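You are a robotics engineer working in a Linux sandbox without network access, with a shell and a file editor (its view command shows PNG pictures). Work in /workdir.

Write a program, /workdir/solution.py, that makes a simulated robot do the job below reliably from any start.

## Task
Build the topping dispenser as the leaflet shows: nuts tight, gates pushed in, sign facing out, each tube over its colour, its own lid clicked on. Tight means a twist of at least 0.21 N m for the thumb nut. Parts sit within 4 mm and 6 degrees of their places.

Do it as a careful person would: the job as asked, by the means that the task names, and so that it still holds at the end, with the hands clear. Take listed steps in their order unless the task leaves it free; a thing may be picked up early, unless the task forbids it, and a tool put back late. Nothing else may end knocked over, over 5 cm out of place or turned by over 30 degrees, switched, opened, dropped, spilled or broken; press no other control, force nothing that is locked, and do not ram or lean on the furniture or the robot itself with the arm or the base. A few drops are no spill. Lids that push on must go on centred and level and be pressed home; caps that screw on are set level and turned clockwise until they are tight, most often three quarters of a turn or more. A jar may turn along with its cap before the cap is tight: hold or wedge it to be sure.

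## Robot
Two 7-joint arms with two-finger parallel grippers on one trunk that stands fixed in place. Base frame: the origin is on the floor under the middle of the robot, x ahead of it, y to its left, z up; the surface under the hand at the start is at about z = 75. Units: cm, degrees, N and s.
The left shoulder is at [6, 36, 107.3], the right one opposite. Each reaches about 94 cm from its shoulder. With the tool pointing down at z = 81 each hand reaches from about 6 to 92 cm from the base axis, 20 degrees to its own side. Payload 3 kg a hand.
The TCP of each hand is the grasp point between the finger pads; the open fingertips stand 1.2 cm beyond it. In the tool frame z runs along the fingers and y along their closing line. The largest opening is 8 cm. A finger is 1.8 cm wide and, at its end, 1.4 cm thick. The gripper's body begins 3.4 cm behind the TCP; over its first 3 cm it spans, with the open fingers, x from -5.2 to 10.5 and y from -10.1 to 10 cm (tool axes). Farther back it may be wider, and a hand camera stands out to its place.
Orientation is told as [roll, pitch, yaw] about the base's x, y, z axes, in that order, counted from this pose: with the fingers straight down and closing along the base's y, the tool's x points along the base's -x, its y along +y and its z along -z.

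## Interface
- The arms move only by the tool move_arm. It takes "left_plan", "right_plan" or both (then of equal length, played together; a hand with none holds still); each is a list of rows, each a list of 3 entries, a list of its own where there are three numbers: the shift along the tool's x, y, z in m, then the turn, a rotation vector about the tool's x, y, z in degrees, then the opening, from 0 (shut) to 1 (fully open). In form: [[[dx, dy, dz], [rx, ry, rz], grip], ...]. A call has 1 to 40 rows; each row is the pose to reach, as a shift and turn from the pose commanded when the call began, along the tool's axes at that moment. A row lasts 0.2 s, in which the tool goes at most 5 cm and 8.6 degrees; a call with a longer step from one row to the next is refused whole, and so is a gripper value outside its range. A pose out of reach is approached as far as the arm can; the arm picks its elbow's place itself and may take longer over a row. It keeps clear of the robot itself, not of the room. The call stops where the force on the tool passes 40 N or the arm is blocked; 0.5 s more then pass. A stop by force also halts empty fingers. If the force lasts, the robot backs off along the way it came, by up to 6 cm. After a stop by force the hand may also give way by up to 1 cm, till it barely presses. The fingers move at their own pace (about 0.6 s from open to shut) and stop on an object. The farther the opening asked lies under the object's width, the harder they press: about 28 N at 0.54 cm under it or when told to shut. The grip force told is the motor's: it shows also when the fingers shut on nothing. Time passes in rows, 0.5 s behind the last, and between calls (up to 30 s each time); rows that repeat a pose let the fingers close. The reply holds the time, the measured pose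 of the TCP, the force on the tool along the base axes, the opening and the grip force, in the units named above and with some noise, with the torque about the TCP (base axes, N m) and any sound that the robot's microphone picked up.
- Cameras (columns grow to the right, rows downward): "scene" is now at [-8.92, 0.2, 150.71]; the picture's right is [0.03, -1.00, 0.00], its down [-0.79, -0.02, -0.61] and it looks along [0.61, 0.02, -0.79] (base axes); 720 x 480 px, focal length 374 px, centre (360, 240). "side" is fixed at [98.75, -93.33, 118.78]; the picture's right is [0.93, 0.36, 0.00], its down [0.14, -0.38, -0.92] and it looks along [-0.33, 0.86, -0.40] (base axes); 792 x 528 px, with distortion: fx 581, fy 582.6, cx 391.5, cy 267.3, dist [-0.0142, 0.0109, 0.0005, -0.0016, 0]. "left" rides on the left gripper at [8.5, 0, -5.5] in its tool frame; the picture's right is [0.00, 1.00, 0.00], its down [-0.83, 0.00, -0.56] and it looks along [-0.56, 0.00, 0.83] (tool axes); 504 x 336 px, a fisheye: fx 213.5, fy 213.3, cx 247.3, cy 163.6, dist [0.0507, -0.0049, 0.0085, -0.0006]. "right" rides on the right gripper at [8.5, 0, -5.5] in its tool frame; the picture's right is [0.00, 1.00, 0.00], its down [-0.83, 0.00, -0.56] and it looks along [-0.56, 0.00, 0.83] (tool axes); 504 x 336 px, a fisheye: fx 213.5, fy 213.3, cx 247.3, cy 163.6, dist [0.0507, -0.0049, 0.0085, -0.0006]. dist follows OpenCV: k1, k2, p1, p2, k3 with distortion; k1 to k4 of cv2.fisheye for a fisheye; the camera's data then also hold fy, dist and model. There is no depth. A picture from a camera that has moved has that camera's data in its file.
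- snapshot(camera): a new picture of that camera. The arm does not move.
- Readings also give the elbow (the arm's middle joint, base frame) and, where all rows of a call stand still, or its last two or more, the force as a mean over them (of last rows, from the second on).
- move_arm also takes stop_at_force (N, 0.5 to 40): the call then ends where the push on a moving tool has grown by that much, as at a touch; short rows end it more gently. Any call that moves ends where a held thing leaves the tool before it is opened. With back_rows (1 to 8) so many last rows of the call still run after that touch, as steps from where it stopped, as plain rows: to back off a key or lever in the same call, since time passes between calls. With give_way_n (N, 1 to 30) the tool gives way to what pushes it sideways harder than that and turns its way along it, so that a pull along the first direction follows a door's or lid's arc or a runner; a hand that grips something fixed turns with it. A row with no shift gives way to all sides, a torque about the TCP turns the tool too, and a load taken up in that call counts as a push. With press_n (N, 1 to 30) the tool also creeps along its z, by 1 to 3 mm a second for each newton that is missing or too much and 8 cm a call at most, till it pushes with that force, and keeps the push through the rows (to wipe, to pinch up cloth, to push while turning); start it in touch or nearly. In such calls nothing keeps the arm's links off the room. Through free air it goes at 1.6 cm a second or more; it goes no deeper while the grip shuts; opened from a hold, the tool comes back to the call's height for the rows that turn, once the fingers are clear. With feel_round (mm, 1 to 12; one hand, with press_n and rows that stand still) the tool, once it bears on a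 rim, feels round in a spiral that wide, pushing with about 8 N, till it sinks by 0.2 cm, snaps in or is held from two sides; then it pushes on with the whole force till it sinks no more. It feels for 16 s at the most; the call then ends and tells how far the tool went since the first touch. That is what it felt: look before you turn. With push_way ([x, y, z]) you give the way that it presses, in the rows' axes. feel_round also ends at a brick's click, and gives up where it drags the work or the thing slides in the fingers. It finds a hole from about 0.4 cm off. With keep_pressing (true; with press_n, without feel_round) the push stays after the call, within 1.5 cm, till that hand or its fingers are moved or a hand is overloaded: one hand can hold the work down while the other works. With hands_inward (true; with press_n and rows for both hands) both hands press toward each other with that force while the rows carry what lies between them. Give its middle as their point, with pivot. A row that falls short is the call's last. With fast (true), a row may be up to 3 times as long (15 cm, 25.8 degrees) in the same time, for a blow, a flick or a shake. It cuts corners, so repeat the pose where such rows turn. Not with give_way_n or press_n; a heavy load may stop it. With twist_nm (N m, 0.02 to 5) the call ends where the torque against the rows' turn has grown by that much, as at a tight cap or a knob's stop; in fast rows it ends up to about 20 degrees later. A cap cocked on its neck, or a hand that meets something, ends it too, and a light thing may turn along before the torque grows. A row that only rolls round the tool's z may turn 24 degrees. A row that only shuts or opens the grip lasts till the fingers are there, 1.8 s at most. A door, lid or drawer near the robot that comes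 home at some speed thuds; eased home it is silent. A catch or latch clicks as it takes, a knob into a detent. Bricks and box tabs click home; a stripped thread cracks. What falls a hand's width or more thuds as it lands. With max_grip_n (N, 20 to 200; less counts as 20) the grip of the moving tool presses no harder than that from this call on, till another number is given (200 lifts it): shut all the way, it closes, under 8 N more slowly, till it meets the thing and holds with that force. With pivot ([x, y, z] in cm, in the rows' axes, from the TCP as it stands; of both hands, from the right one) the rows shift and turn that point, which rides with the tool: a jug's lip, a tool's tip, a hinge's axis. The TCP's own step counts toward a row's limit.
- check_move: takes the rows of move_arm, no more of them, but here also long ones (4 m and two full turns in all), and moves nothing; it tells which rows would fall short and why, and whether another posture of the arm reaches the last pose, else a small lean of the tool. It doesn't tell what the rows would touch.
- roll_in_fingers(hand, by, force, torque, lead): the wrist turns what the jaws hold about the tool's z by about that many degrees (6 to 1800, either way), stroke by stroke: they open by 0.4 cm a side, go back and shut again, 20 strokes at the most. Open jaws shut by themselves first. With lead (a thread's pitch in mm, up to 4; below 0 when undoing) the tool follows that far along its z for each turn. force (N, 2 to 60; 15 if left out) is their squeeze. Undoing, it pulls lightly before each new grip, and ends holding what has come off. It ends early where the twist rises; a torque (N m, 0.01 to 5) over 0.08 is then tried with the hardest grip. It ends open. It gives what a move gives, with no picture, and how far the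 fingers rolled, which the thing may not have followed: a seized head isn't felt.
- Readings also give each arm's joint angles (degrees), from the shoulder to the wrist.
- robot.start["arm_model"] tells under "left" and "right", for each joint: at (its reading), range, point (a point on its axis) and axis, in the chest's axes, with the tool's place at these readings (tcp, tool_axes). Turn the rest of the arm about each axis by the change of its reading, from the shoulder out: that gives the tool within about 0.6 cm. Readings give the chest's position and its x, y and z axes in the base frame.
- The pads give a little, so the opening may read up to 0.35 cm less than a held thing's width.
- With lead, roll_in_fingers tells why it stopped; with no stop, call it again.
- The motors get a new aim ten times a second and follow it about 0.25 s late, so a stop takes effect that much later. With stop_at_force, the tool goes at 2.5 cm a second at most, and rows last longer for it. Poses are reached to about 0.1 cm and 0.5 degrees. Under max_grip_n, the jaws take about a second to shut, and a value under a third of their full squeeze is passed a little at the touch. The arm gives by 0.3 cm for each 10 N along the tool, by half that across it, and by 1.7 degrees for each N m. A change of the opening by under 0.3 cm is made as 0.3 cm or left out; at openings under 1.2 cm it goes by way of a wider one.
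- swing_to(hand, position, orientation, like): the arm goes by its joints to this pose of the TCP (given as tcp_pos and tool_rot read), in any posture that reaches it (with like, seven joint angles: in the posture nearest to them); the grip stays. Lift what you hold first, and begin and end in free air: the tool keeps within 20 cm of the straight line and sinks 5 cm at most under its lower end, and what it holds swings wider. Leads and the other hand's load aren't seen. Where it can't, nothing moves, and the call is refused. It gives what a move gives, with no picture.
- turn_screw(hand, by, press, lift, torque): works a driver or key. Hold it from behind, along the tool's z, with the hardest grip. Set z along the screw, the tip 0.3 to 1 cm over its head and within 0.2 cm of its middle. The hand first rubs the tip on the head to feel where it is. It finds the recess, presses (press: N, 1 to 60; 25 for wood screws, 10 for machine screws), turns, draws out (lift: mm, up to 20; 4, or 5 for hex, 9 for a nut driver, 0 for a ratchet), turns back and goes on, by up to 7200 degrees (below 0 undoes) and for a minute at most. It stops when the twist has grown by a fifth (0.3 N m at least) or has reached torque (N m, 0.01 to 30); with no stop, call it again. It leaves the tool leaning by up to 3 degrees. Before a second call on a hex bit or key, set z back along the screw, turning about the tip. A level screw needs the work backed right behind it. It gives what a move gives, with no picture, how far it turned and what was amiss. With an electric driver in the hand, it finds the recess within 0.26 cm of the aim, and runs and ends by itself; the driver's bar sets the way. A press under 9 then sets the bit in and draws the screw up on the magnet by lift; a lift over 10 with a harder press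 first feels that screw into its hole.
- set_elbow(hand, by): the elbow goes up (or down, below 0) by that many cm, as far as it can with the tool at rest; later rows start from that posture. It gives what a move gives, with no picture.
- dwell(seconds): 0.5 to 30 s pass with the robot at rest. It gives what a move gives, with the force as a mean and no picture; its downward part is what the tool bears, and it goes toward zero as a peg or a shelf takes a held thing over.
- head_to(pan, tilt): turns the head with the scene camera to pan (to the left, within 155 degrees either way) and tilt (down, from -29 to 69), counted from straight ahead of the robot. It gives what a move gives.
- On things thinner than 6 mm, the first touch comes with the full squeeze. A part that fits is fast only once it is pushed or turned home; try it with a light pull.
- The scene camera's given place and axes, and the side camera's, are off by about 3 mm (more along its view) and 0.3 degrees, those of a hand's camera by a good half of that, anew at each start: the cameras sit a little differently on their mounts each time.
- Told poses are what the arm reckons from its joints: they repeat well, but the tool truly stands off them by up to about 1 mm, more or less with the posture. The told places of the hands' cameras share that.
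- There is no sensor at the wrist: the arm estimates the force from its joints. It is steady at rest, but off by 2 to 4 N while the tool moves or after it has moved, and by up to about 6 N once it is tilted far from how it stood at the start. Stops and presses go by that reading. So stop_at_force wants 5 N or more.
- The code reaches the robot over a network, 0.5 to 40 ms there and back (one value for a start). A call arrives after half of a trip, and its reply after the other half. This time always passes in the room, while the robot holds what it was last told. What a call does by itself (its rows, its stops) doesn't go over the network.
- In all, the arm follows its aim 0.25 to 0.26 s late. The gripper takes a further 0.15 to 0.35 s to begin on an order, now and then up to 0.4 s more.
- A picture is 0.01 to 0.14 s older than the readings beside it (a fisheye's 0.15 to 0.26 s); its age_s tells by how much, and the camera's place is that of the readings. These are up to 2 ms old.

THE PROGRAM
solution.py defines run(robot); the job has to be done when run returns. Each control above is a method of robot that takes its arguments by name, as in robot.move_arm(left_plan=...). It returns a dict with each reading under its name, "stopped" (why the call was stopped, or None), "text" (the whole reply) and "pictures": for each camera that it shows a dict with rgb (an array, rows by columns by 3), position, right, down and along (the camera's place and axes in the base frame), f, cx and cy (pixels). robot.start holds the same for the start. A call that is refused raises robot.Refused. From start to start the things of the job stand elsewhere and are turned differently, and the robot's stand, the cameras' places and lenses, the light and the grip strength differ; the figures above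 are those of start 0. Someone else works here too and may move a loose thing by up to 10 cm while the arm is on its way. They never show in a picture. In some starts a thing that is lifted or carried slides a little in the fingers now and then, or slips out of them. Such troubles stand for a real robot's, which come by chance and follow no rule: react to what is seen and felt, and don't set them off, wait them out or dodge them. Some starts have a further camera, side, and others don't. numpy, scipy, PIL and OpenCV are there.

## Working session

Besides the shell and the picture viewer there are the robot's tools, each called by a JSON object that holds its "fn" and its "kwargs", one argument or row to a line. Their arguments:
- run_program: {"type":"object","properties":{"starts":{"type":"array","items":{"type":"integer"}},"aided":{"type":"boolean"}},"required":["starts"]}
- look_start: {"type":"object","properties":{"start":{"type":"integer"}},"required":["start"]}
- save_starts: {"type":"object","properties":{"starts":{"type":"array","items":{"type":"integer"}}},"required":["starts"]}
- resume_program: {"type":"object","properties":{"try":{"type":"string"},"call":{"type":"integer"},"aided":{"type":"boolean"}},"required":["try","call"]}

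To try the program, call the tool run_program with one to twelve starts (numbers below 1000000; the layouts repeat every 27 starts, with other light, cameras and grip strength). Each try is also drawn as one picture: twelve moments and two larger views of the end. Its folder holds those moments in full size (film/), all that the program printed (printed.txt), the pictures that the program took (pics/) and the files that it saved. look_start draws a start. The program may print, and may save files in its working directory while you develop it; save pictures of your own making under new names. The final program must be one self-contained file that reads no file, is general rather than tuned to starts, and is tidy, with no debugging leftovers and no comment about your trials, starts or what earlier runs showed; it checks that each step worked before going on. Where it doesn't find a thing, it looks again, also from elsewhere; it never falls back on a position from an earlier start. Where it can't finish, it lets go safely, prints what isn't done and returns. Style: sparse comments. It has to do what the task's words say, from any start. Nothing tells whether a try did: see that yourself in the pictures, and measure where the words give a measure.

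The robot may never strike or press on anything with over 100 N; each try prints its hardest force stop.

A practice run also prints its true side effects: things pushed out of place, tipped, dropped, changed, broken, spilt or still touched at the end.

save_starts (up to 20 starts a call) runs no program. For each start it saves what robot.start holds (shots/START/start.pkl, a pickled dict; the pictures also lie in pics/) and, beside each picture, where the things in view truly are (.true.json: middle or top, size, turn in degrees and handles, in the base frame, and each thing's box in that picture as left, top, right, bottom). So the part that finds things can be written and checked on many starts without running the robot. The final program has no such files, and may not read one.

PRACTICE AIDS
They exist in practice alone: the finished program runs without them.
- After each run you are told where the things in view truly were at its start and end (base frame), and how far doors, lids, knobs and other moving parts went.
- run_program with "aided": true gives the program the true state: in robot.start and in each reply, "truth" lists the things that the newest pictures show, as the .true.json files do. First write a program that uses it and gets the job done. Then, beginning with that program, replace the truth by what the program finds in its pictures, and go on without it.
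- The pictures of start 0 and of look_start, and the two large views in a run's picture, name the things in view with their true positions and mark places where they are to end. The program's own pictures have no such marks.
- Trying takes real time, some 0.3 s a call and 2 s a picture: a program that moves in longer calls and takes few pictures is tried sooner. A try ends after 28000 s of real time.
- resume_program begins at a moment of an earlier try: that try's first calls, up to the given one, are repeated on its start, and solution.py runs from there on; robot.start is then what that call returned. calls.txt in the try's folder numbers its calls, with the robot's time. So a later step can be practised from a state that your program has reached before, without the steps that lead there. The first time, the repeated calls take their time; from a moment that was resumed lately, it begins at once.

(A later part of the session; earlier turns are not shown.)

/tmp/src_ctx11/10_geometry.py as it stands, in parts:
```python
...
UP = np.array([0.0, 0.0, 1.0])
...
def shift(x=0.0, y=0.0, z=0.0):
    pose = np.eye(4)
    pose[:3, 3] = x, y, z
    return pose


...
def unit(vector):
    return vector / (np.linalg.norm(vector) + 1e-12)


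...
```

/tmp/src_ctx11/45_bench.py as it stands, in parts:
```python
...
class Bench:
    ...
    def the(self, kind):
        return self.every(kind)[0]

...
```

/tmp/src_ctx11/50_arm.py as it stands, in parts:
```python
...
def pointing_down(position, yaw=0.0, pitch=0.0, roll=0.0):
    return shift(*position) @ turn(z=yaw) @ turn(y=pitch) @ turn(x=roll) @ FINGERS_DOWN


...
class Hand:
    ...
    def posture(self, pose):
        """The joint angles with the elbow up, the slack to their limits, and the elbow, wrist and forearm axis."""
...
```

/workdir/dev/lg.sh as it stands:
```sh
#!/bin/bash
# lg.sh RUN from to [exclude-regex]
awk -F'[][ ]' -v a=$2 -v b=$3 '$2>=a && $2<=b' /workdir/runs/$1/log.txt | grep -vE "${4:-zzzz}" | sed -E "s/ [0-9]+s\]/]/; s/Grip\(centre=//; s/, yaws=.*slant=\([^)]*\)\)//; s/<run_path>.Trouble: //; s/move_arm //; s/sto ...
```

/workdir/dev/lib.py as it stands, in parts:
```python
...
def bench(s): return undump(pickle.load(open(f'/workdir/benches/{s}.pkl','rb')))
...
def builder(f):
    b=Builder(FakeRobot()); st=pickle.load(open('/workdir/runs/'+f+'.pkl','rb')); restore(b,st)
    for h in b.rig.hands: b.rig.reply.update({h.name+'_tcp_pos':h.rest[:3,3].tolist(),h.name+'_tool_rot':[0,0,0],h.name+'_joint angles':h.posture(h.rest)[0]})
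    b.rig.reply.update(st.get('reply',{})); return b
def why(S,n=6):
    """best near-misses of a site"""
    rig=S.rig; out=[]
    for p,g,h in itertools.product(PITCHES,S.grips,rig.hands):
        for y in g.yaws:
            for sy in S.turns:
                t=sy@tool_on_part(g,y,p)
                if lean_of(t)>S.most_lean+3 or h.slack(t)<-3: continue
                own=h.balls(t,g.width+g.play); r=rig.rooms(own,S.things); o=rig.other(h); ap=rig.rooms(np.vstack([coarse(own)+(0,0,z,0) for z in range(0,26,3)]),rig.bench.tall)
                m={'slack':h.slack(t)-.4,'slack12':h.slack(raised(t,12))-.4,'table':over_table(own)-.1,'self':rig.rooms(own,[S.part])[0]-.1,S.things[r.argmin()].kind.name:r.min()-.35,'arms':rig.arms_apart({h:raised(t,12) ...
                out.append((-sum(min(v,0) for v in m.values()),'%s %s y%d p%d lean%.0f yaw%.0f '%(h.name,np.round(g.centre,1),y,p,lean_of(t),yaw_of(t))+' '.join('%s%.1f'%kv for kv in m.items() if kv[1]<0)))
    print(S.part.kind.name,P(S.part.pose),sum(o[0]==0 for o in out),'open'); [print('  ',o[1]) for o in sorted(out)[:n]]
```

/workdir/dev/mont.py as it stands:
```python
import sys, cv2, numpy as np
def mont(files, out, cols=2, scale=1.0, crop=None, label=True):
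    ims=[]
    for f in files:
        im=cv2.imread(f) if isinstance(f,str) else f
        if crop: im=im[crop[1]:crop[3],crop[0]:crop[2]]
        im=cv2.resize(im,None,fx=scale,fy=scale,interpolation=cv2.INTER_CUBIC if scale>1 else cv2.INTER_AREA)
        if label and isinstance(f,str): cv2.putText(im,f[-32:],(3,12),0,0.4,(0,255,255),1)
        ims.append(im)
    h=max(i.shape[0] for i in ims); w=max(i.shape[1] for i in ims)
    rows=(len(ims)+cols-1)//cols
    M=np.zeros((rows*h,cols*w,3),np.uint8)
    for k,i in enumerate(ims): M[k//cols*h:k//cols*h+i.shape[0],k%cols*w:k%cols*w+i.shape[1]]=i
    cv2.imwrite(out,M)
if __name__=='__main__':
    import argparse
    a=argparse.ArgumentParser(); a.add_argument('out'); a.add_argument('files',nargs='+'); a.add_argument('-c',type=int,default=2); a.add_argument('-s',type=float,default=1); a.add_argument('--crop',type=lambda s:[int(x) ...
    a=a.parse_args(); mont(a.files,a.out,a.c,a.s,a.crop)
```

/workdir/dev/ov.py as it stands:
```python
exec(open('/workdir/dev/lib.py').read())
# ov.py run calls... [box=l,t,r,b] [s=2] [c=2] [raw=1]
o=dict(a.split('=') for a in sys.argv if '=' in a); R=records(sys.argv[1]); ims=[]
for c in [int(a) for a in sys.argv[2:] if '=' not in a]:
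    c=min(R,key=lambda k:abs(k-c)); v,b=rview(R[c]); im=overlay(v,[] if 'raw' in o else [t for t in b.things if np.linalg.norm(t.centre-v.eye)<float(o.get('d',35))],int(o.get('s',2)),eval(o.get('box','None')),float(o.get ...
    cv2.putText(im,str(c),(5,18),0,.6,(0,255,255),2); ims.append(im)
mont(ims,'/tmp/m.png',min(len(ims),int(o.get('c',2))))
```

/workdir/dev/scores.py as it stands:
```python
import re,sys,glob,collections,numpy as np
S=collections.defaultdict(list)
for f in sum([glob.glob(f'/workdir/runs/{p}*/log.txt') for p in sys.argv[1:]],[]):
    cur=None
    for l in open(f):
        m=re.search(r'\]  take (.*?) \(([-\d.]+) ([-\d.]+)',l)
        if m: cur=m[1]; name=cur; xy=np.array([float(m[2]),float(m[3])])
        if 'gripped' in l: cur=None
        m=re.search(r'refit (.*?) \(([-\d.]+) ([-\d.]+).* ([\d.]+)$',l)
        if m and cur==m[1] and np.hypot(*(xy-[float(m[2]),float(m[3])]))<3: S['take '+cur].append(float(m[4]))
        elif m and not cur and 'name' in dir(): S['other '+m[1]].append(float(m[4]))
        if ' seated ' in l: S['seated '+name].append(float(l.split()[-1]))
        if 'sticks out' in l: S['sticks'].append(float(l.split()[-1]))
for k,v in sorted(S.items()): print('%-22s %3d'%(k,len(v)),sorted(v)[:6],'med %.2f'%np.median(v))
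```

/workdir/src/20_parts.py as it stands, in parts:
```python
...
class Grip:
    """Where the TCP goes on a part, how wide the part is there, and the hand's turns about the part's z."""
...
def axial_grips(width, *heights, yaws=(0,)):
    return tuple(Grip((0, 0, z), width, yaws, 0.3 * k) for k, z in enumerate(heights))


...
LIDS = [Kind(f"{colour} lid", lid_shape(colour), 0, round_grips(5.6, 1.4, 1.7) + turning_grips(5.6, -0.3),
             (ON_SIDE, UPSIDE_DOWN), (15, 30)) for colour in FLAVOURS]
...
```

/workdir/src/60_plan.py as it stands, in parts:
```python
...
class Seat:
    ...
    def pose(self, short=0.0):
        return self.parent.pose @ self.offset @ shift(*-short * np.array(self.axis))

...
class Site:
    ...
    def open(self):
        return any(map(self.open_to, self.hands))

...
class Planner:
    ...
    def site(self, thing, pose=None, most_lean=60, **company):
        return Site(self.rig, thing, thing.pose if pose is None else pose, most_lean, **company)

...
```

View /tmp/m.png

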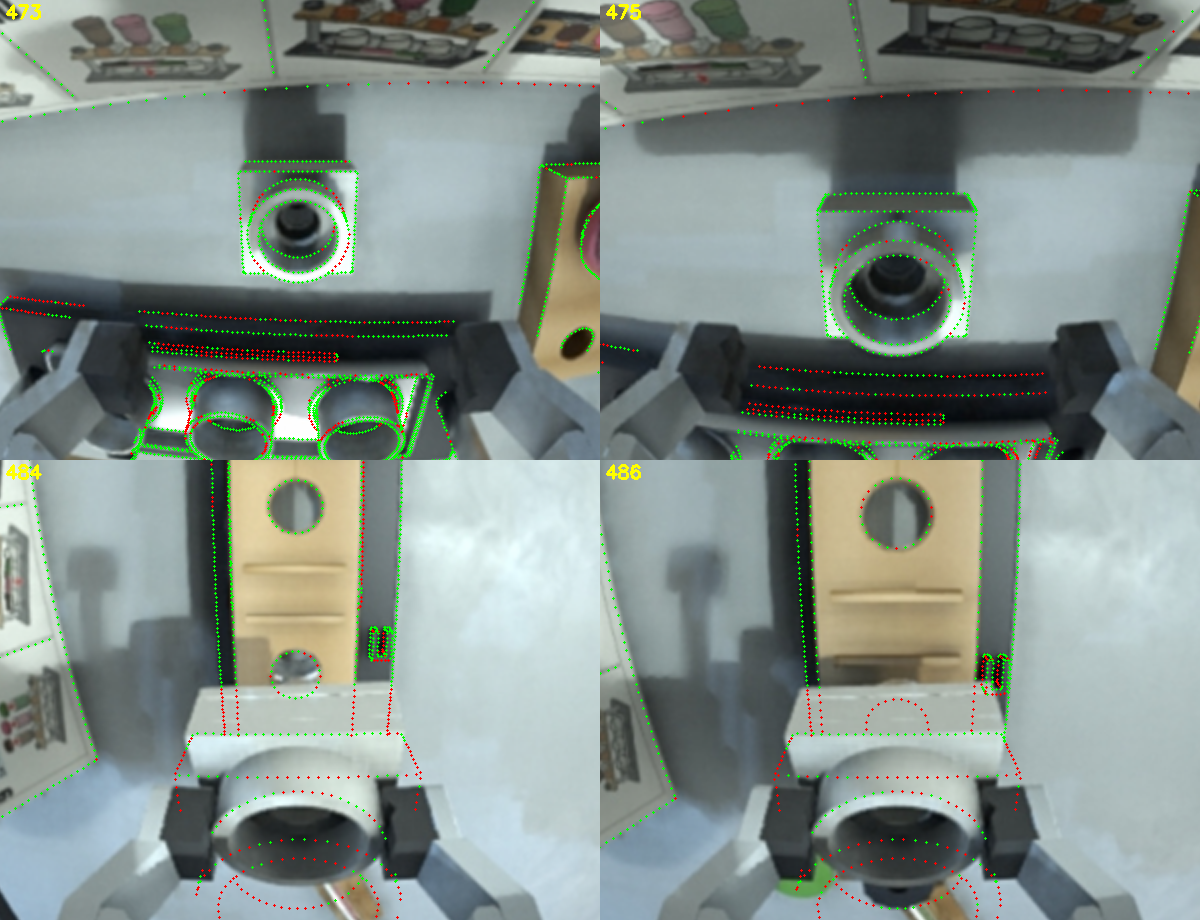

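```bash
cd /workdir && W=150 dev/lg.sh 037_start115 979 1012 "swing_to"; python dev/scores.py 037 2>&1 | grep -i "hold\|seated" | cut -c1-150; python dev/ov.py 037_start115 982 985 1010 s=1 c=3 g=0.9
```

```text
[979] touched -0.01
[979] pressed -0.01 heard: snap
[979] STEP 20 green lid
[979] take green lid (87.47 -1.39 75.00|0.0 t0.0) left (1.8666666666666665, 0, 1.7), width=5.5 lean 38 16.84
[983] refit green lid (87.57 -1.38 75.00|-0.0 t0.0) [ 0.1 0.01 0. 0. 0. -0. ] 0.68
[985] refit green lid (87.66 -1.38 75.00|-0.0 t0.0) [ 0.08 0.01 0. 0. 0. -0.01] 0.70
[988] {stop: 6} left [86.06, -0.41, 76.66] F [-0.4, 2.0, 3.2] gap 7.08 
[991] gripped 0.00 19.6 [0.3 2.8 0. ] [-0.05 -0.03 0.03 0.1 0.17 -0.09]
[992] TROUBLE the green lid wasnt gripped well
[1005] refit stand (45.38 6.07 75.00|109.5 t0.0) [-0.05 -0.06 0. 0. 0. -0.1 ] 0.60
[1005] refit bridge (44.69 5.70 84.40|109.7 t0.0) [-0.06 0.02 0. 0. 0. -0.17] 0.61
[1005] take green lid (87.66 -1.38 75.00|-0.0 t0.0) left (1.8666666666666665, 0, 1.7), width=5.5 lean 38 17.11
[1011] refit green lid (88.29 -2.22 75.00|-0.0 t0.0) [ 0.64 -0.85 0. 0. 0. 0. ] 0.30
[1011] TROUBLE there is no way to take the green lid
other sign holder       30 [0.42, 0.45, 0.45, 0.46, 0.46, 0.48] med 0.54
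seated bridge           11 [0.6, 0.6, 0.66, 0.68, 0.69, 0.71] med 0.71
seated brown lid        10 [0.44, 0.58, 0.6, 0.6, 0.61, 0.61] med 0.61
seated crumb tray       13 [0.53, 0.53, 0.55, 0.55, 0.55, 0.59] med 0.61
seated cup              36 [0.56, 0.58, 0.59, 0.59, 0.6, 0.6] med 0.64
seated green lid         9 [0.6, 0.63, 0.66, 0.7, 0.71, 0.72] med 0.71
seated pink lid         10 [0.43, 0.58, 0.65, 0.65, 0.66, 0.69] med 0.68
seated sign holder       9 [0.6, 0.65, 0.67, 0.7, 0.7, 0.7] med 0.70
seated slide gate       30 [0.35, 0.38, 0.41, 0.42, 0.43, 0.44] med 0.56
seated thumb nut        22 [0.54, 0.61, 0.61, 0.62, 0.62, 0.62] med 0.65
seated tube             30 [0.54, 0.55, 0.55, 0.56, 0.56, 0.59] med 0.61
seated valve body       30 [0.51, 0.53, 0.56, 0.56, 0.56, 0.56] med 0.62
take sign holder        40 [0.38, 0.39, 0.42, 0.42, 0.42, 0.42] med 0.50
```

View /tmp/m.png

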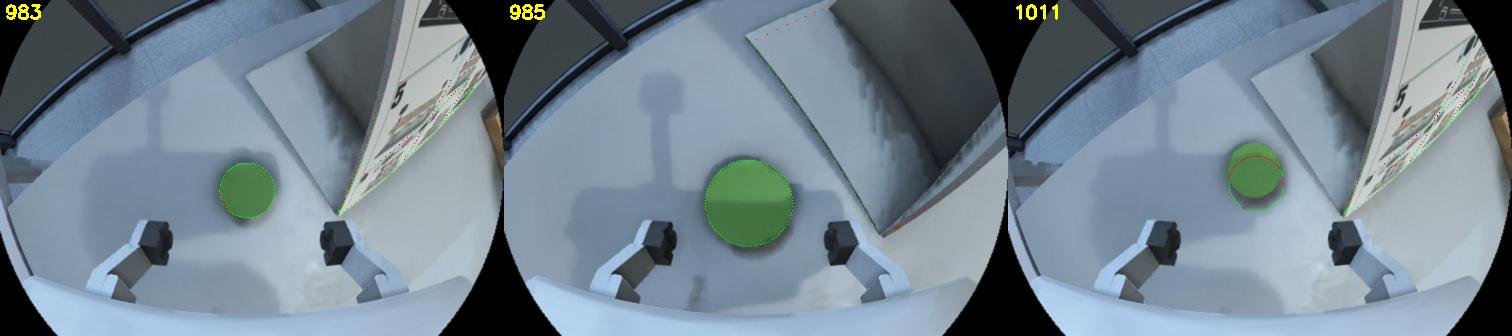

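```bash
cd /workdir && sed -i 's/^        for y in g.yaws:$/        for y in g.yaws if g.pitches[0]<=p<=g.pitches[1] else ():/' dev/lib.py && cat > /tmp/t8.py <<'E'
exec(open('/workdir/dev/lib.py').read())
b=builder('037_start115/state_20'); pl=b.planner; l=b.bench.the(LIDS[2])
for pos in ((87.66,-1.38),(89.3,-2.9)):
    l.pose=shift(*pos,75); S=pl.site(l); S.grips=axial_grips(5.6,1.7)+(Grip((1,0,1.65),5.5,(0,),5,1.6,(10,60),True),); why(S,5)
h=b.rig.hands[0]
for p in (-20,-30,-38,-45,-52):
  for hh in b.rig.hands:
    out=unit((l.pose[:3,3]-hh.shoulder)*(1,1,0)); t=pointing_down(l.pose[:3,3]+1.7*UP,np.degrees(np.arctan2(out[1],out[0])),p); j,s,(e,w,f)=hh.posture(t); print(p,hh.name,np.round(j),round(s,2),round(np.linalg.norm(w-hh.shoulder),1))
print(h.model['range'])
E
python /tmp/t8.py; grep -h " hold " runs/037_*/log.txt | wc -l; for d in runs/037_*; do awk '/ take /{k=$4} / hold /{match($0,/\] [0-9.]+ (gap|SLID)/); s=substr($0,RSTART+2,4); print k,s}' $d/log.txt; done | sort | awk '{a[$1]=a[$1]" "$2; n[$1]++} END{for(k in a) print k,n[k],substr(a[k],1,50)}'
```

```text
green lid (87.66 -1.38 75.00|0.0 t0.0) 0 open
   left [1.  0.  1.6] y0 p38 lean38 yaw-30 slack-0.4
   left [1.  0.  1.6] y0 p52 lean52 yaw-60 slack-1.0 table-0.2
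   left [1.  0.  1.6] y0 p45 lean45 yaw-60 slack-1.4
   left [1.  0.  1.6] y0 p38 lean38 yaw-15 slack-0.4 pink lid-0.7 app_leaflet-0.5
   right [1.  0.  1.6] y0 p38 lean38 yaw15 leaflet-0.7 app_leaflet-1.0
green lid (89.30 -2.90 75.00|0.0 t0.0) 0 open
   right [1.  0.  1.6] y0 p45 lean45 yaw-0 slack-0.2 leaflet-0.7 app_leaflet-1.0
   right [1.  0.  1.6] y0 p38 lean38 yaw15 slack-0.2 leaflet-0.7 app_leaflet-1.0
   right [1.  0.  1.6] y0 p38 lean38 yaw-0 slack-0.7 leaflet-0.6 app_leaflet-1.0
   right [0.  0.  1.7] y0 p45 lean45 yaw15 slack-0.7 slack12-0.0 leaflet-0.7 app_leaflet-1.0
   right [0.  0.  1.7] y0 p45 lean45 yaw-0 slack-1.0 leaflet-0.7 app_leaflet-1.0
-20 left [25. 86.  0. 27. -0. 48.  0.] -6.03 77.7
-20 right [22. 86.  0. 27.  0. 47.  0.] -3.77 75.5
-30 left [25. 88.  0. 27.  0. 35.  0.] -4.0 75.7
-30 right [22. 89.  0. 27.  0. 35.  0.] -1.77 73.5
-38 left [25. 91.  0. 27. -0. 25.  0.] -2.95 74.6
-38 right [22. 91.  0. 27. -0. 24.  0.] -0.74 72.4
-45 left [25. 93.  0. 27.  0. 16.  0.] -2.49 74.2
-45 right [22. 93.  0. 27.  0. 15.  0.] -0.3 72.0
-52 left [25. 95.  0. 22.  0. 11. -0.] -2.46 74.2
-52 right [22. 95.  0. 21. -0. 11.  0.] -1.36 72.0
[[-164.  164.]
 [ -99.   99.]
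 [-164.  164.]
 [   6.  174.]
 [-164.  164.]
 [ -33.  179.]
 [-209.  119.]]
491
brown 26  0.24 0.56 0.57 0.57 0.58 0.58 0.59 0.60 0.60 0.60
pink 25  0.30 0.32 0.42 0.54 0.56 0.58 0.58 0.58 0.59 0.59
thumb 52  0.59 0.59 0.59 0.60 0.60 0.60 0.60 0.61 0.61 0.61
tube 64  0.40 0.40 0.43 0.43 0.43 0.46 0.47 0.48 0.48 0.49
crumb 28  0.27 0.34 0.35 0.42 0.49 0.49 0.50 0.50 0.52 0.53
cup 78  0.38 0.40 0.42 0.43 0.43 0.43 0.44 0.45 0.45 0.45
bridge 27  0.37 0.38 0.41 0.44 0.47 0.48 0.49 0.51 0.53 0.53
valve 68  0.20 0.32 0.40 0.43 0.43 0.47 0.49 0.50 0.50 0.51
slide 84  0.40 0.47 0.47 0.50 0.50 0.51 0.51 0.52 0.55 0.55
sign 20  0.42 0.47 0.48 0.48 0.49 0.50 0.52 0.55 0.56 0.56
green 19  0.43 0.54 0.57 0.58 0.62 0.62 0.63 0.63 0.64 0.66
```

```bash
cd /workdir && wc -l src/* && cat src/70_handle.py
```

```text
   305 src/10_geometry.py
   241 src/20_parts.py
   270 src/30_view.py
   190 src/40_find.py
   117 src/45_bench.py
   355 src/50_arm.py
   443 src/60_plan.py
   460 src/70_handle.py
   282 src/90_run.py
  2663 total


# ---------------------------------------------------------------- handling parts

SURVEY = [(x, pitch, ys) for x, pitch in ((70, 0), (60, 15), (41, 20)) for ys in ((38, -12), (12, -38))]
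NUT_TORQUE, NUT_LEAD, NUT_STROKE = 0.3, 1.25, 270
SLOT_TRIES = ((0, 0, 0.4), (0, 0.12, 0.4), (0, -0.1, 0.4), (0.15, 0, 0.45), (-0.15, 0, 0.45), (0, 0, 0.8))  # x, z, lag
IN_HAND = (0.1, 0.03, 0, 0, 0, 0)
SUNK = (0, 0.03, 0.3, 0, 4, 0)
SLID = (0.3, 0.03, 0.3, 1, 4, 0.5)
IN_PLACE = (0.12, 0.12, 0, 0, 0, 1)
FIXED = (0.001, 0.001, 0, 0, 0, 0)
CLAMPED = (0.08, 0, 0.4, 0, 2, 0)
IN_SLOT = (0.2, 0.2, 0, 0, 0, 1)
ASKEW = (0.3, 0.3, 0.2, 3, 3, 3)


class Worker:
    """Looks at parts, takes them, puts them down and fits them."""

    def __init__(self, robot):
        self.rig = Rig(robot)
        self.bench = self.planner = self.holder_home = None

    def tour(self, height=107):
        """Takes pictures of the whole table with both hands, from above everything."""
        rig, views = self.rig, {hand: [] for hand in self.rig.hands}
        for hand in rig.hands:
            if self.bench:
                rig.park(hand)
            hand.opening = FULLY_OPEN
        rig.play({hand: between(hand.pose, raised(hand.pose, 108 - hand.pose[2, 3]), 3, 7) for hand in rig.hands})
        for x, pitch, ys in SURVEY:
            goals = {hand: pointing_down((x, y, height), 0, pitch) for hand, y in zip(rig.hands, ys)}
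            rig.play({hand: between(hand.pose, goal, 3.5, 7) + [goal] for hand, goal in goals.items()})
            for hand in rig.hands:
                views[hand].append(rig.look(hand))
        return views

    def refit(self, thing, views, sigma=ON_TABLE, least=POSSIBLE, own_axes=False):
        """Refines a thing's pose and tells whether it was seen where it is expected."""
        kind, parts = thing.kind, [thing]
        if kind is HOLDER:
            kind, parts = self.bench.whole(thing), [thing, *self.bench.riders(thing)]
        seen = examine(kind, thing.pose, views, self.bench.others(*parts), sigma, reach=15, starts=100, own_axes=own_axes)
        log("  refit", thing.kind.name, P(seen.pose), difference(thing.pose, seen.pose), seen.score)  #DEV
        if seen.score < least:
            return False
        self.bench.relocate(thing, seen.pose)
        thing.score = seen.score
        return True

    def look_round(self, hand, point):
        """Views of a point from some sides."""
        views = []
        self.rig.make_ready(hand)
        for yaw in (0, -70, 70):
            out = unit((point - hand.shoulder) * (1, 1, 0))
            heading = np.degrees(np.arctan2(out[1], out[0])) + yaw
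            for back, pitch, height in itertools.product((0, 6, -8, 12, -16, 20), (0, 20), (20, 33)):
                pose = pointing_down((*(point - back * out)[:2], TABLE_Z + height), heading, pitch)
                own = hand.balls(pose, FULLY_OPEN)
                if (hand.slack(pose) > 1 and self.rig.rooms(own, [self.bench.wall, *self.bench.things]).min() > 2
                        and self.rig.route(hand.alone, hand.pose, pose)):
                    self.rig.travel(hand, pose, FULLY_OPEN)
                    views.append(self.rig.look(hand))
                    break
        if not views and apart(hand.pose, hand.rest)[0] > 5:
            self.rig.park(hand)
            return self.look_round(hand, point)
        return views or [self.rig.look(hand)]

    def nearer_hand(self, point):
        return self.rig.hands[int(point[1] < 0)]

    def places_to_search(self, thing, kind, views, known):
        """A thing's last place, then likely places round it, then likely places all over the table."""
        places = [thing.centre]
        yield thing.centre
        for reach in (28, 150):
            if reach > 28:
                views += sum(self.tour(110).values(), [])
            guesses = self.bench.guesses(kind, views, known, thing.centre, reach)
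            fresh = (guess.centre for guess in guesses if cdist([guess.centre], places).min() > 3)
            for place in itertools.islice(fresh, 3):
                places.append(place)
                yield place

    def find_again(self, thing):
        """Looks closely at the places where a thing may be, till it is seen for sure."""
        bench, views, visited = self.bench, [], []
        kind = bench.whole(thing)
        known = bench.others(thing, *bench.riders(thing), *self.rig.lost)
        best = Thing(kind, thing.pose, 0)
        for place in self.places_to_search(thing, kind, views, known):
            if all(np.linalg.norm(place - other) > 10 for other in visited):
                visited.append(place)
                views += self.look_round(self.nearer_hand(place), place)
                self.check_neighbours(place, views[-3:], known)
            found = bench.guesses(kind, views, known, place, kind.shape.radius + 4)[:3]
            found.append(examine(kind, thing.pose, views, known, reach=15, starts=100))
            best = max([best] + [each if thing.kind is STAND else leaning(each, views, known) for each in found],
                       key=lambda each: each.score)
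            log("  searched", kind.name, place, [(P(each.pose), round(float(each.score), 2)) for each in found + [best]])  #DEV
            if best.score > SURE:
                break
        if best.score < (SEEN if np.linalg.norm(best.pose[:3, 3] - thing.pose[:3, 3]) > 0.5 else FAINT):
            raise Trouble(f"the {kind.name} can't be found")
        bench.relocate(thing, best.pose)
        thing.score = best.score

    def check_neighbours(self, place, views, known):
        """Takes the loose parts near a place that are no longer seen there from the known to the lost things."""
        for other in self.bench.loose:
            if other in known and np.linalg.norm(other.centre - place) < 15 and not self.refit(other, views, least=SEEN):
                known.remove(other)
                self.rig.lost.insert(0, other)

    def measure_stand(self, *hands):
        stand = self.bench.the(STAND)
        views = [view for hand in hands for view in self.look_round(hand, stand.centre)]
        if not self.refit(stand, views, least=SEEN):
            self.find_again(stand)
        for bridge in self.bench.every(BRIDGE):
            if bridge.parent:
                self.refit(bridge, views, IN_PLACE)

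    def confirm(self, thing, hand):
        """Looks at a thing from where the hand is. Tells whether it is still about where it was."""
        before, view = thing.pose, self.rig.look(hand)
        for other in self.bench.loose:
            if other is not thing and np.linalg.norm(other.centre - thing.centre) < 13:
                self.refit(other, [view], least=SURE)
        if not self.refit(thing, [view], least=min(0.6 * thing.score, SEEN)):
            self.find_again(thing)
            if apart(before, thing.pose)[0] < 0.3:
                thing.score = FAINT  # it is there, but hard to see from that side
            return False
        distance, angle = apart(before, thing.pose)
        return distance < 0.8 and (angle < 6 or not thing.kind.period)

    def take(self, thing, plan):
        """Takes a thing by the grasp that plan() gives, following it if it has been moved."""
        rig = self.rig
        for _ in range(8):
            grasp = plan()
            if grasp is None:
                raise Trouble(f"there is no way to take the {thing.kind.name}")
            hand, tool = grasp.hand, thing.pose @ grasp.take
            log(" take", thing.kind.name, P(thing.pose), hand.name, grasp.grip, "lean %.0f" % lean_of(tool), grasp.cost)  #DEV
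            tips = over_table(hand.balls(tool, grasp.grip.width)) + TABLE_Z
            hover = thing.surface()[:, 2].max() + 2.2 - tips
            rig.make_ready(hand)
            above, end = raised(tool, max(hover + 5, TABLE_Z + 12 - tips)), grasp.goal @ inverse(grasp.hold)
            if not (rig.stops(hand, hand.pose, above) and rig.stops(hand, above, raised(end, 6), thing, grasp.hold)):
                log("  no way", bool(rig.stops(hand, hand.pose, above)))  #DEV
                hand.failures.append(tool)
                continue
            rig.travel(hand, above, FULLY_OPEN)
            if self.confirm(thing, hand):
                rig.move(hand, raised(thing.pose @ grasp.take, hover), 1.5)
                if self.confirm(thing, hand):
                    break
        else:
            raise Trouble(f"the {thing.kind.name} can't be made out")
        if thing.kind is HOLDER and self.holder_home is None:
            self.holder_home = thing.pose
        tool = thing.pose @ grasp.take
        rig.set_jaws(hand, grasp.grip.width + grasp.grip.play)
        rig.move(hand, raised(tool, hover - 1.5))
        if rig.move(hand, tool, 0.35, stop_at_force=6) and apart(hand.pose, tool)[0] > 0.25:
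            hand.failures.append(tool)
            raise Trouble(f"the fingers met something over the {thing.kind.name}")
        rig.settle_at(hand, tool)
        rig.set_jaws(hand, 0, GENTLE if thing.kind in SMALL else FIRM)
        log("  gripped", hand.gap, hand.reading("grasp_force"), hand.reading("contact_force"), difference(tool, hand.pose))  #DEV
        width = grasp.grip.width
        if not (0.3 if grasp.grip.rough else max(width - 0.5, 0.2 * width)) < hand.gap < width + 0.3:
            rig.set_jaws(hand, max(hand.gap + 0.6, grasp.grip.width + grasp.grip.play))
            raise Trouble(f"the {thing.kind.name} wasn't gripped well")
        miss = difference(np.eye(4), inverse(hand.pose) @ tool) * (1, 0, 1, 0, 1, 0)
        hand.load, hand.hold = thing, nudged(np.eye(4), miss) @ grasp.hold
        hand.grip = replace(grasp.grip, width=min(width, hand.gap + 0.3))
        rig.move(hand, raised(tool, 2), 0.6)
        return grasp

    def check_hold(self, hand, view):
        """Measures how the load lies in the fingers."""
        options = []
        for sigma, reach, doubt in ((IN_HAND, 6, 0), (SUNK, 24, 0.1), (SLID, 24, 0.17)):
            hold, score = fit(hand.load.kind.shape, hand.hold, [view.in_tool_frame()], sigma, (), reach,
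                              inverse(hand.hold)[:3, 3], 12 * reach)
            options.append((score - (doubt or min(apart(hand.hold, hold)[0] ** 2 * 4, 0.12)), hold))
        hold = max(options, key=lambda option: option[0])[1]
        log("  hold", difference(hand.hold, options[0][1])[:2], options[0][0], *([] if hold is options[0][1] else [x for s, h in options[1:] for x in ("SLID", difference(hand.hold, h), s)]), "gap", hand.gap)  #DEV
        hand.hold = hold
        self.bench.relocate(hand.load, hand.pose @ hold)

    def release(self, hand):
        hand.load = None
        self.rig.set_jaws(hand, hand.gap + 0.2 + min(hand.grip.play, 1))
        self.rig.move(hand, raised(hand.pose, 4), 0.8)

    def put_down(self, hand, goal):
        rig, thing = self.rig, hand.load
        rig.travel(hand, raised(goal @ inverse(hand.hold), 3))
        self.check_hold(hand, rig.look(hand))
        tool = goal @ inverse(hand.hold)
        if not rig.move(hand, raised(tool, 0.4), 0.4, stop_at_force=6):
            rig.move(hand, raised(tool, -0.1), 0.15, stop_at_force=6)
        if hand.pose[2, 3] > tool[2, 3] + 0.8:
            raise Trouble(f"something is in the way under the {thing.kind.name}")
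        self.release(hand)
        self.bench.relocate(thing, thing.kind.settled(goal))

    def set_aside(self, hand):
        if hand.load:
            self.put_down(hand, self.planner.parking(hand))

    def lower_load(self, hand):
        """Lets the load down on whatever is under it."""
        if hand.load:
            self.rig.move(hand, raised(hand.pose, TABLE_Z - hand.load.surface()[:, 2].min()), 0.3, stop_at_force=6)
            self.release(hand)

    def relay(self, thing, plan):
        grasp = self.take(thing, plan)
        self.put_down(grasp.hand, grasp.goal)

    def clear_away(self, thing, reserved):
        self.make_room(thing, reserved)
        if thing.kind in LARGE and not self.planner.stopover(thing, reserved=reserved):
            place, tenants = self.planner.vacancy(thing, reserved)
            for other in tenants:
                self.clear_away(other, [*reserved, place, *[Thing(ELBOW_ROOM, each.pose) for each in (thing, place)]])
        self.relay(thing, lambda: self.planner.stopover(thing, reserved=reserved))

    def make_room(self, thing, reserved=()):
        reserved = [*reserved, Thing(ELBOW_ROOM, shift(*thing.centre))]
        for other in self.planner.crowders(thing):
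            self.relay(other, lambda: self.planner.stopover(other, reserved=reserved))

    def aim(self, hand, seat):
        """Brings the load to the mouth of its seat, looking at both on the way."""
        rig, parent, views = self.rig, seat.parent, []
        for height in (6, 1.5):
            rig.move(hand, seat.hover(hand, height))
            views.append(rig.look(hand))
            self.check_hold(hand, views[-1])
            if (views[-1].sees(parent.surface(100), self.bench.blockers(parent)).mean() > 0.25
                    and not self.refit(parent, views, FIXED if parent.kind is STAND else IN_PLACE, FAINT)):
                raise Trouble(f"the {parent.kind.name} isn't where it was")
        rig.move(hand, seat.pose(seat.depth + 0.8) @ inverse(hand.hold), 0.5, max_grip_n=FIRM)
        rig.settle_at(hand, seat.pose(seat.depth + 0.4) @ inverse(hand.hold),
                      apply(hand.hold, hand.load.kind.leads), seat.way)

    def shortfall(self, hand, seat):
        return (seat.pose() - hand.load.pose)[:3, 3] @ seat.way

    def slide_in(self, hand, seat):
        """Lowers the load into its seat, feeling round where it catches and pushing where it is tight, and lets go."""
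        rig, home, mouth = self.rig, max(seat.stiff + 0.2, seat.depth / 6), max(seat.depth - 0.22, 0.2)
        rig.travel(hand, seat.hover(hand))
        for _ in range(3):
            self.aim(hand, seat)
            rig.move(hand, seat.pose(-0.3) @ inverse(hand.hold), 0.15, stop_at_force=7)
            log("  short", self.shortfall(hand, seat))  #DEV
            if self.shortfall(hand, seat) > mouth:
                before = hand.pose  #DEV
                rig.play({hand: [hand.pose] * 3}, press_n=12, feel_round=3,
                         push_way=(seat.way @ hand.pose[:3, :3]).tolist())
                log("  felt", self.shortfall(hand, seat), difference(np.eye(4), inverse(before) @ hand.pose))  #DEV
            if home < self.shortfall(hand, seat) < mouth:
                rig.move(hand, seat.pose(-1) @ inverse(hand.hold), 0.15, stop_at_force=22)
                log("  pushed", self.shortfall(hand, seat))  #DEV
            short = self.shortfall(hand, seat)
            if short < home:
                return self.release(hand)
            rig.move(hand, shift(*seat.way * (short - seat.depth - 1.5)) @ hand.pose, 0.4)
        raise Trouble(f"the {hand.load.kind.name} doesn't go home")

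    @contextlib.contextmanager
    def held_down(self, hand, seat):
        """Has the other hand hold the stand down, as it would tip under a push from the front."""
        rig, helper = self.rig, self.rig.other(hand)
        rig.travel(hand, seat.hover(hand))
        rig.set_jaws(helper, BRACE_GAP)
        tool = next((tool for tool in self.planner.braces(helper, seat, hand.hold, 0.7)
                     if rig.route(helper.alone, helper.pose, raised(tool, 2))), None)
        if tool is None:
            hand.failures.append(seat.pose() @ inverse(hand.hold))
            raise Trouble("the other hand can't hold the stand")
        log("  brace", helper.name, P(inverse(self.bench.the(STAND).pose) @ tool), tool[:3, 2])  #DEV
        rig.travel(helper, raised(tool, 2))
        rig.settle_at(helper, raised(tool, 0.4))
        rig.play({helper: [raised(tool, 0.4)] * 8}, press_n=30, keep_pressing=True, push_way=(-tool[2, :3]).tolist())
        log("  braced", difference(tool, helper.pose), helper.reading("contact_force"))  #DEV
        try:
            yield
        finally:
            rig.move(helper, raised(tool, 2.5), 0.4)

    def shove(self, hand, seat, lag):
        """Pushes the load home in short steps that each correct its line, unless it lags at the mouth."""
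        commanded, mouth, start = hand.pose, seat.depth - 0.6, self.shortfall(hand, seat)
        for short in np.r_[np.arange(start - 0.5, mouth - 0.5, -0.25), spread(-0.5, min(start, mouth - 0.3), 0.5)[-2::-1]]:
            goal = seat.pose(short) @ inverse(hand.hold)
            commanded = commanded @ inverse(hand.pose) @ goal
            if self.rig.move(hand, goal, 0.13, stop_at_force=25):
                commanded = hand.pose
                break
            log("  shove", short, difference(np.eye(4), inverse(seat.pose(short)) @ hand.load.pose)[:4], hand.reading("contact_force"), self.rig.other(hand).reading("contact_force"))  #DEV
            if hand.reading("contact_force") @ seat.way < -30 or self.shortfall(hand, seat) > max(short + lag, mouth):
                break
        eased = seat.pose(max(self.shortfall(hand, seat) + 0.2, -0.2)) @ inverse(hand.hold)
        self.rig.move(hand, hand.pose @ inverse(commanded) @ eased, 0.3)

    def push_in(self, hand, seat):
        """Pushes the load into a slot that grips it and lets go. Takes hold again while it is seen to stick out."""
        rig, thing = self.rig, hand.load
        with self.held_down(hand, seat):
            for x, z, lag in SLOT_TRIES:
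                slot = replace(seat, offset=seat.offset @ shift(x, 0, z))
                self.aim(hand, slot)
                self.shove(hand, slot, lag)
                if self.shortfall(hand, slot) < seat.depth - 1.5:
                    break
                rig.move(hand, slot.pose(seat.depth + 1.5) @ inverse(hand.hold), 0.2)
            else:
                raise Trouble(f"the {thing.kind.name} has missed its slot")
            for _ in range(3):
                self.release(hand)
                views = [rig.look(hand)]
                self.refit(seat.parent, views, IN_PLACE, SURE)
                short = self.sticking_out(thing, seat, views)
                if short < 0.3:
                    return
                tool = seat.pose(short) @ inverse(hand.hold)
                rig.play({hand: between(hand.pose, raised(tool, 4), 1, 5) + between(raised(tool, 4), tool, 0.5, 5)})
                rig.set_jaws(hand, 0)
                hand.load, thing.pose = thing, hand.pose @ hand.hold
                self.shove(hand, seat, lag)
            self.release(hand)

    def sticking_out(self, thing, seat, views):
        seen = max((examine(thing.kind, seat.pose(short), views, self.bench.others(thing), IN_SLOT, reach=9, starts=30)
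                    for short in np.linspace(0, seat.depth, 11)), key=lambda each: each.score)
        log("  sticks out", difference(np.eye(4), inverse(seat.pose()) @ seen.pose), seen.score)  #DEV
        return (seat.pose() - seen.pose)[:3, 3] @ seat.way if seen.score > SEEN else 0

    def come_over(self, point, opening):
        """Brings the handier hand over a point, pointing down, with its last joint in the middle of its range."""
        tool = pointing_down(point)
        hand = max(self.rig.hands, key=lambda each: 10 * min(each.slack(tool), 4) + each.side * point[1]
                   - apart(each.pose, tool)[0] / 3)
        tool = tool @ turn(z=hand.side * (hand.posture(tool)[0][6] + 45))
        self.rig.make_ready(hand)
        self.rig.travel(hand, raised(tool, 3), opening)
        return hand, tool

    def roll(self, hand, tool, angle):
        """Winds the wrist back and rolls a nut by one stroke, clear of the joint's limits. Tells whether it is tight."""
        rig, tool = self.rig, raised(tool, hand.pose[2, 3] - tool[2, 3])
        start = -hand.side * (hand.posture(hand.pose)[0][6] + 45)
        path = [tool @ turn(z=part) for part in np.linspace(start, -angle / 2, int(abs(start + angle / 2) / 8) + 2)]
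        rig.play({hand: path + path[-1:]})
        rig.raise_elbow(hand, 2)
        reply = rig.call("roll_in_fingers", hand=hand.name, by=angle, force=20, lead=np.sign(angle) * NUT_LEAD,
                         torque=NUT_TORQUE if angle > 0 else 3 * NUT_TORQUE)
        log("  rolled", hand.reading("joint angles"))  #DEV
        hand.opening = hand.gap
        return "torque asked for" in (reply["stopped"] or "")

    def screw(self, nut, strokes):
        rig = self.rig
        hand, tool = self.come_over(apply(nut.pose, (0, 0, 2.65)), 4.6)
        rig.settle_at(hand, tool)
        tight = any(self.roll(hand, tool, angle) for angle in strokes)
        rig.move(hand, raised(hand.pose, 9), 1.5)
        self.measure_stand(hand)
        return tight

    def tighten(self, nut):
        """Screws a nut down. One that stops short of the bridge is undone a little first."""
        for undoing in (0, 2):
            tight = self.screw(nut, [-NUT_STROKE] * undoing + [NUT_STROKE] * 14)
            if tight and self.touch(apply(nut.pose, (0, 0, NUT_HEIGHT)), 6) < 0.3:
                return
        raise Trouble("the thumb nut doesn't get tight on the bridge")

    def touch(self, point, force):
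        """Presses down at a point with the shut fingers. Gives how far over it they stop."""
        rig = self.rig
        hand, tool = self.come_over(point + FINGERTIP * UP, 0)
        rig.settle_at(hand, raised(tool, 1.5))
        rig.move(hand, raised(tool, -2.3), 0.1, stop_at_force=force)
        height = hand.pose[2, 3] - tool[2, 3]
        rig.move(hand, raised(tool, 3), 0.5)
        log("  touched", height)  #DEV
        return height

    def click(self, lid):
        for force in (28, 37):
            height = self.touch(apply(lid.pose, (0, 0, 1.4)), force)
            log("  pressed", height, self.rig.heard)  #DEV
            if "snap" in self.rig.heard:
                break
        if height > (0.35 if "snap" in self.rig.heard else 0.15):
            raise Trouble(f"the {lid.kind.name} doesn't click on")

    def fetch(self, thing, target):
        """Takes a thing by a grasp that also suits the site that target(thing) gives, changing its hold if need be."""
        def direct():
            return self.planner.grasp(self.planner.site(thing), target(thing))

        if not direct():
            self.make_room(thing)
            for _ in range(4):
                if not direct():
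                    self.relay(thing, lambda: self.planner.stopover(thing, target(thing)))
        return self.take(thing, direct)

    def install(self, things, seat):
        """Fits the handiest of some like parts and returns it."""
        planner, target = self.planner, partial(self.planner.target, seat=seat)
        grasps = {thing: planner.grasp(planner.site(thing), target(thing)) for thing in things}
        thing = min(things, key=lambda each: grasps[each].cost if grasps[each] else 2000 - planner.site(each).open())
        hand = self.fetch(thing, target).hand
        (self.push_in if seat.gripping else self.slide_in)(hand, seat)
        thing.pose = seat.pose()
        if not self.in_place(thing, hand, seat.stiff):
            self.rig.lost.append(thing)
            raise Trouble(f"the {thing.kind.name} isn't in its place")
        thing.parent = seat.parent
        return thing

    def in_place(self, thing, hand, proud=0.0):
        """Whether a part is seen where it belongs, from where the hand is or else from round it."""
        for look in (lambda: [self.rig.look(hand)], lambda: self.look_round(hand, thing.centre)):
            seen = examine(thing.kind, raised(thing.pose, proud / 2), look(), self.bench.others(thing), ASKEW,
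                           reach=15, starts=100)
            distance, angle = apart(raised(thing.pose, proud / 2), seen.pose)
            log("  seated", difference(thing.pose, seen.pose), seen.score)  #DEV
            if seen.score > POSSIBLE and distance < 0.5 + proud / 2 and angle < 8:
                return True
        return False

    def recover(self):
        """Puts down what the hands still hold after a trouble, and looks for what has got lost or moved."""
        rig = self.rig
        for hand in rig.hands:
            if hand.load:
                self.set_aside(hand)
            elif hand.opening < FULLY_OPEN:
                rig.set_jaws(hand, hand.gap + (hand.opening == 0))
                rig.move(hand, raised(hand.pose, 4), 1)
        self.measure_stand(self.nearer_hand(self.bench.the(STAND).centre))
        while rig.lost:
            self.find_again(rig.lost[-1])
            rig.lost.pop()
```

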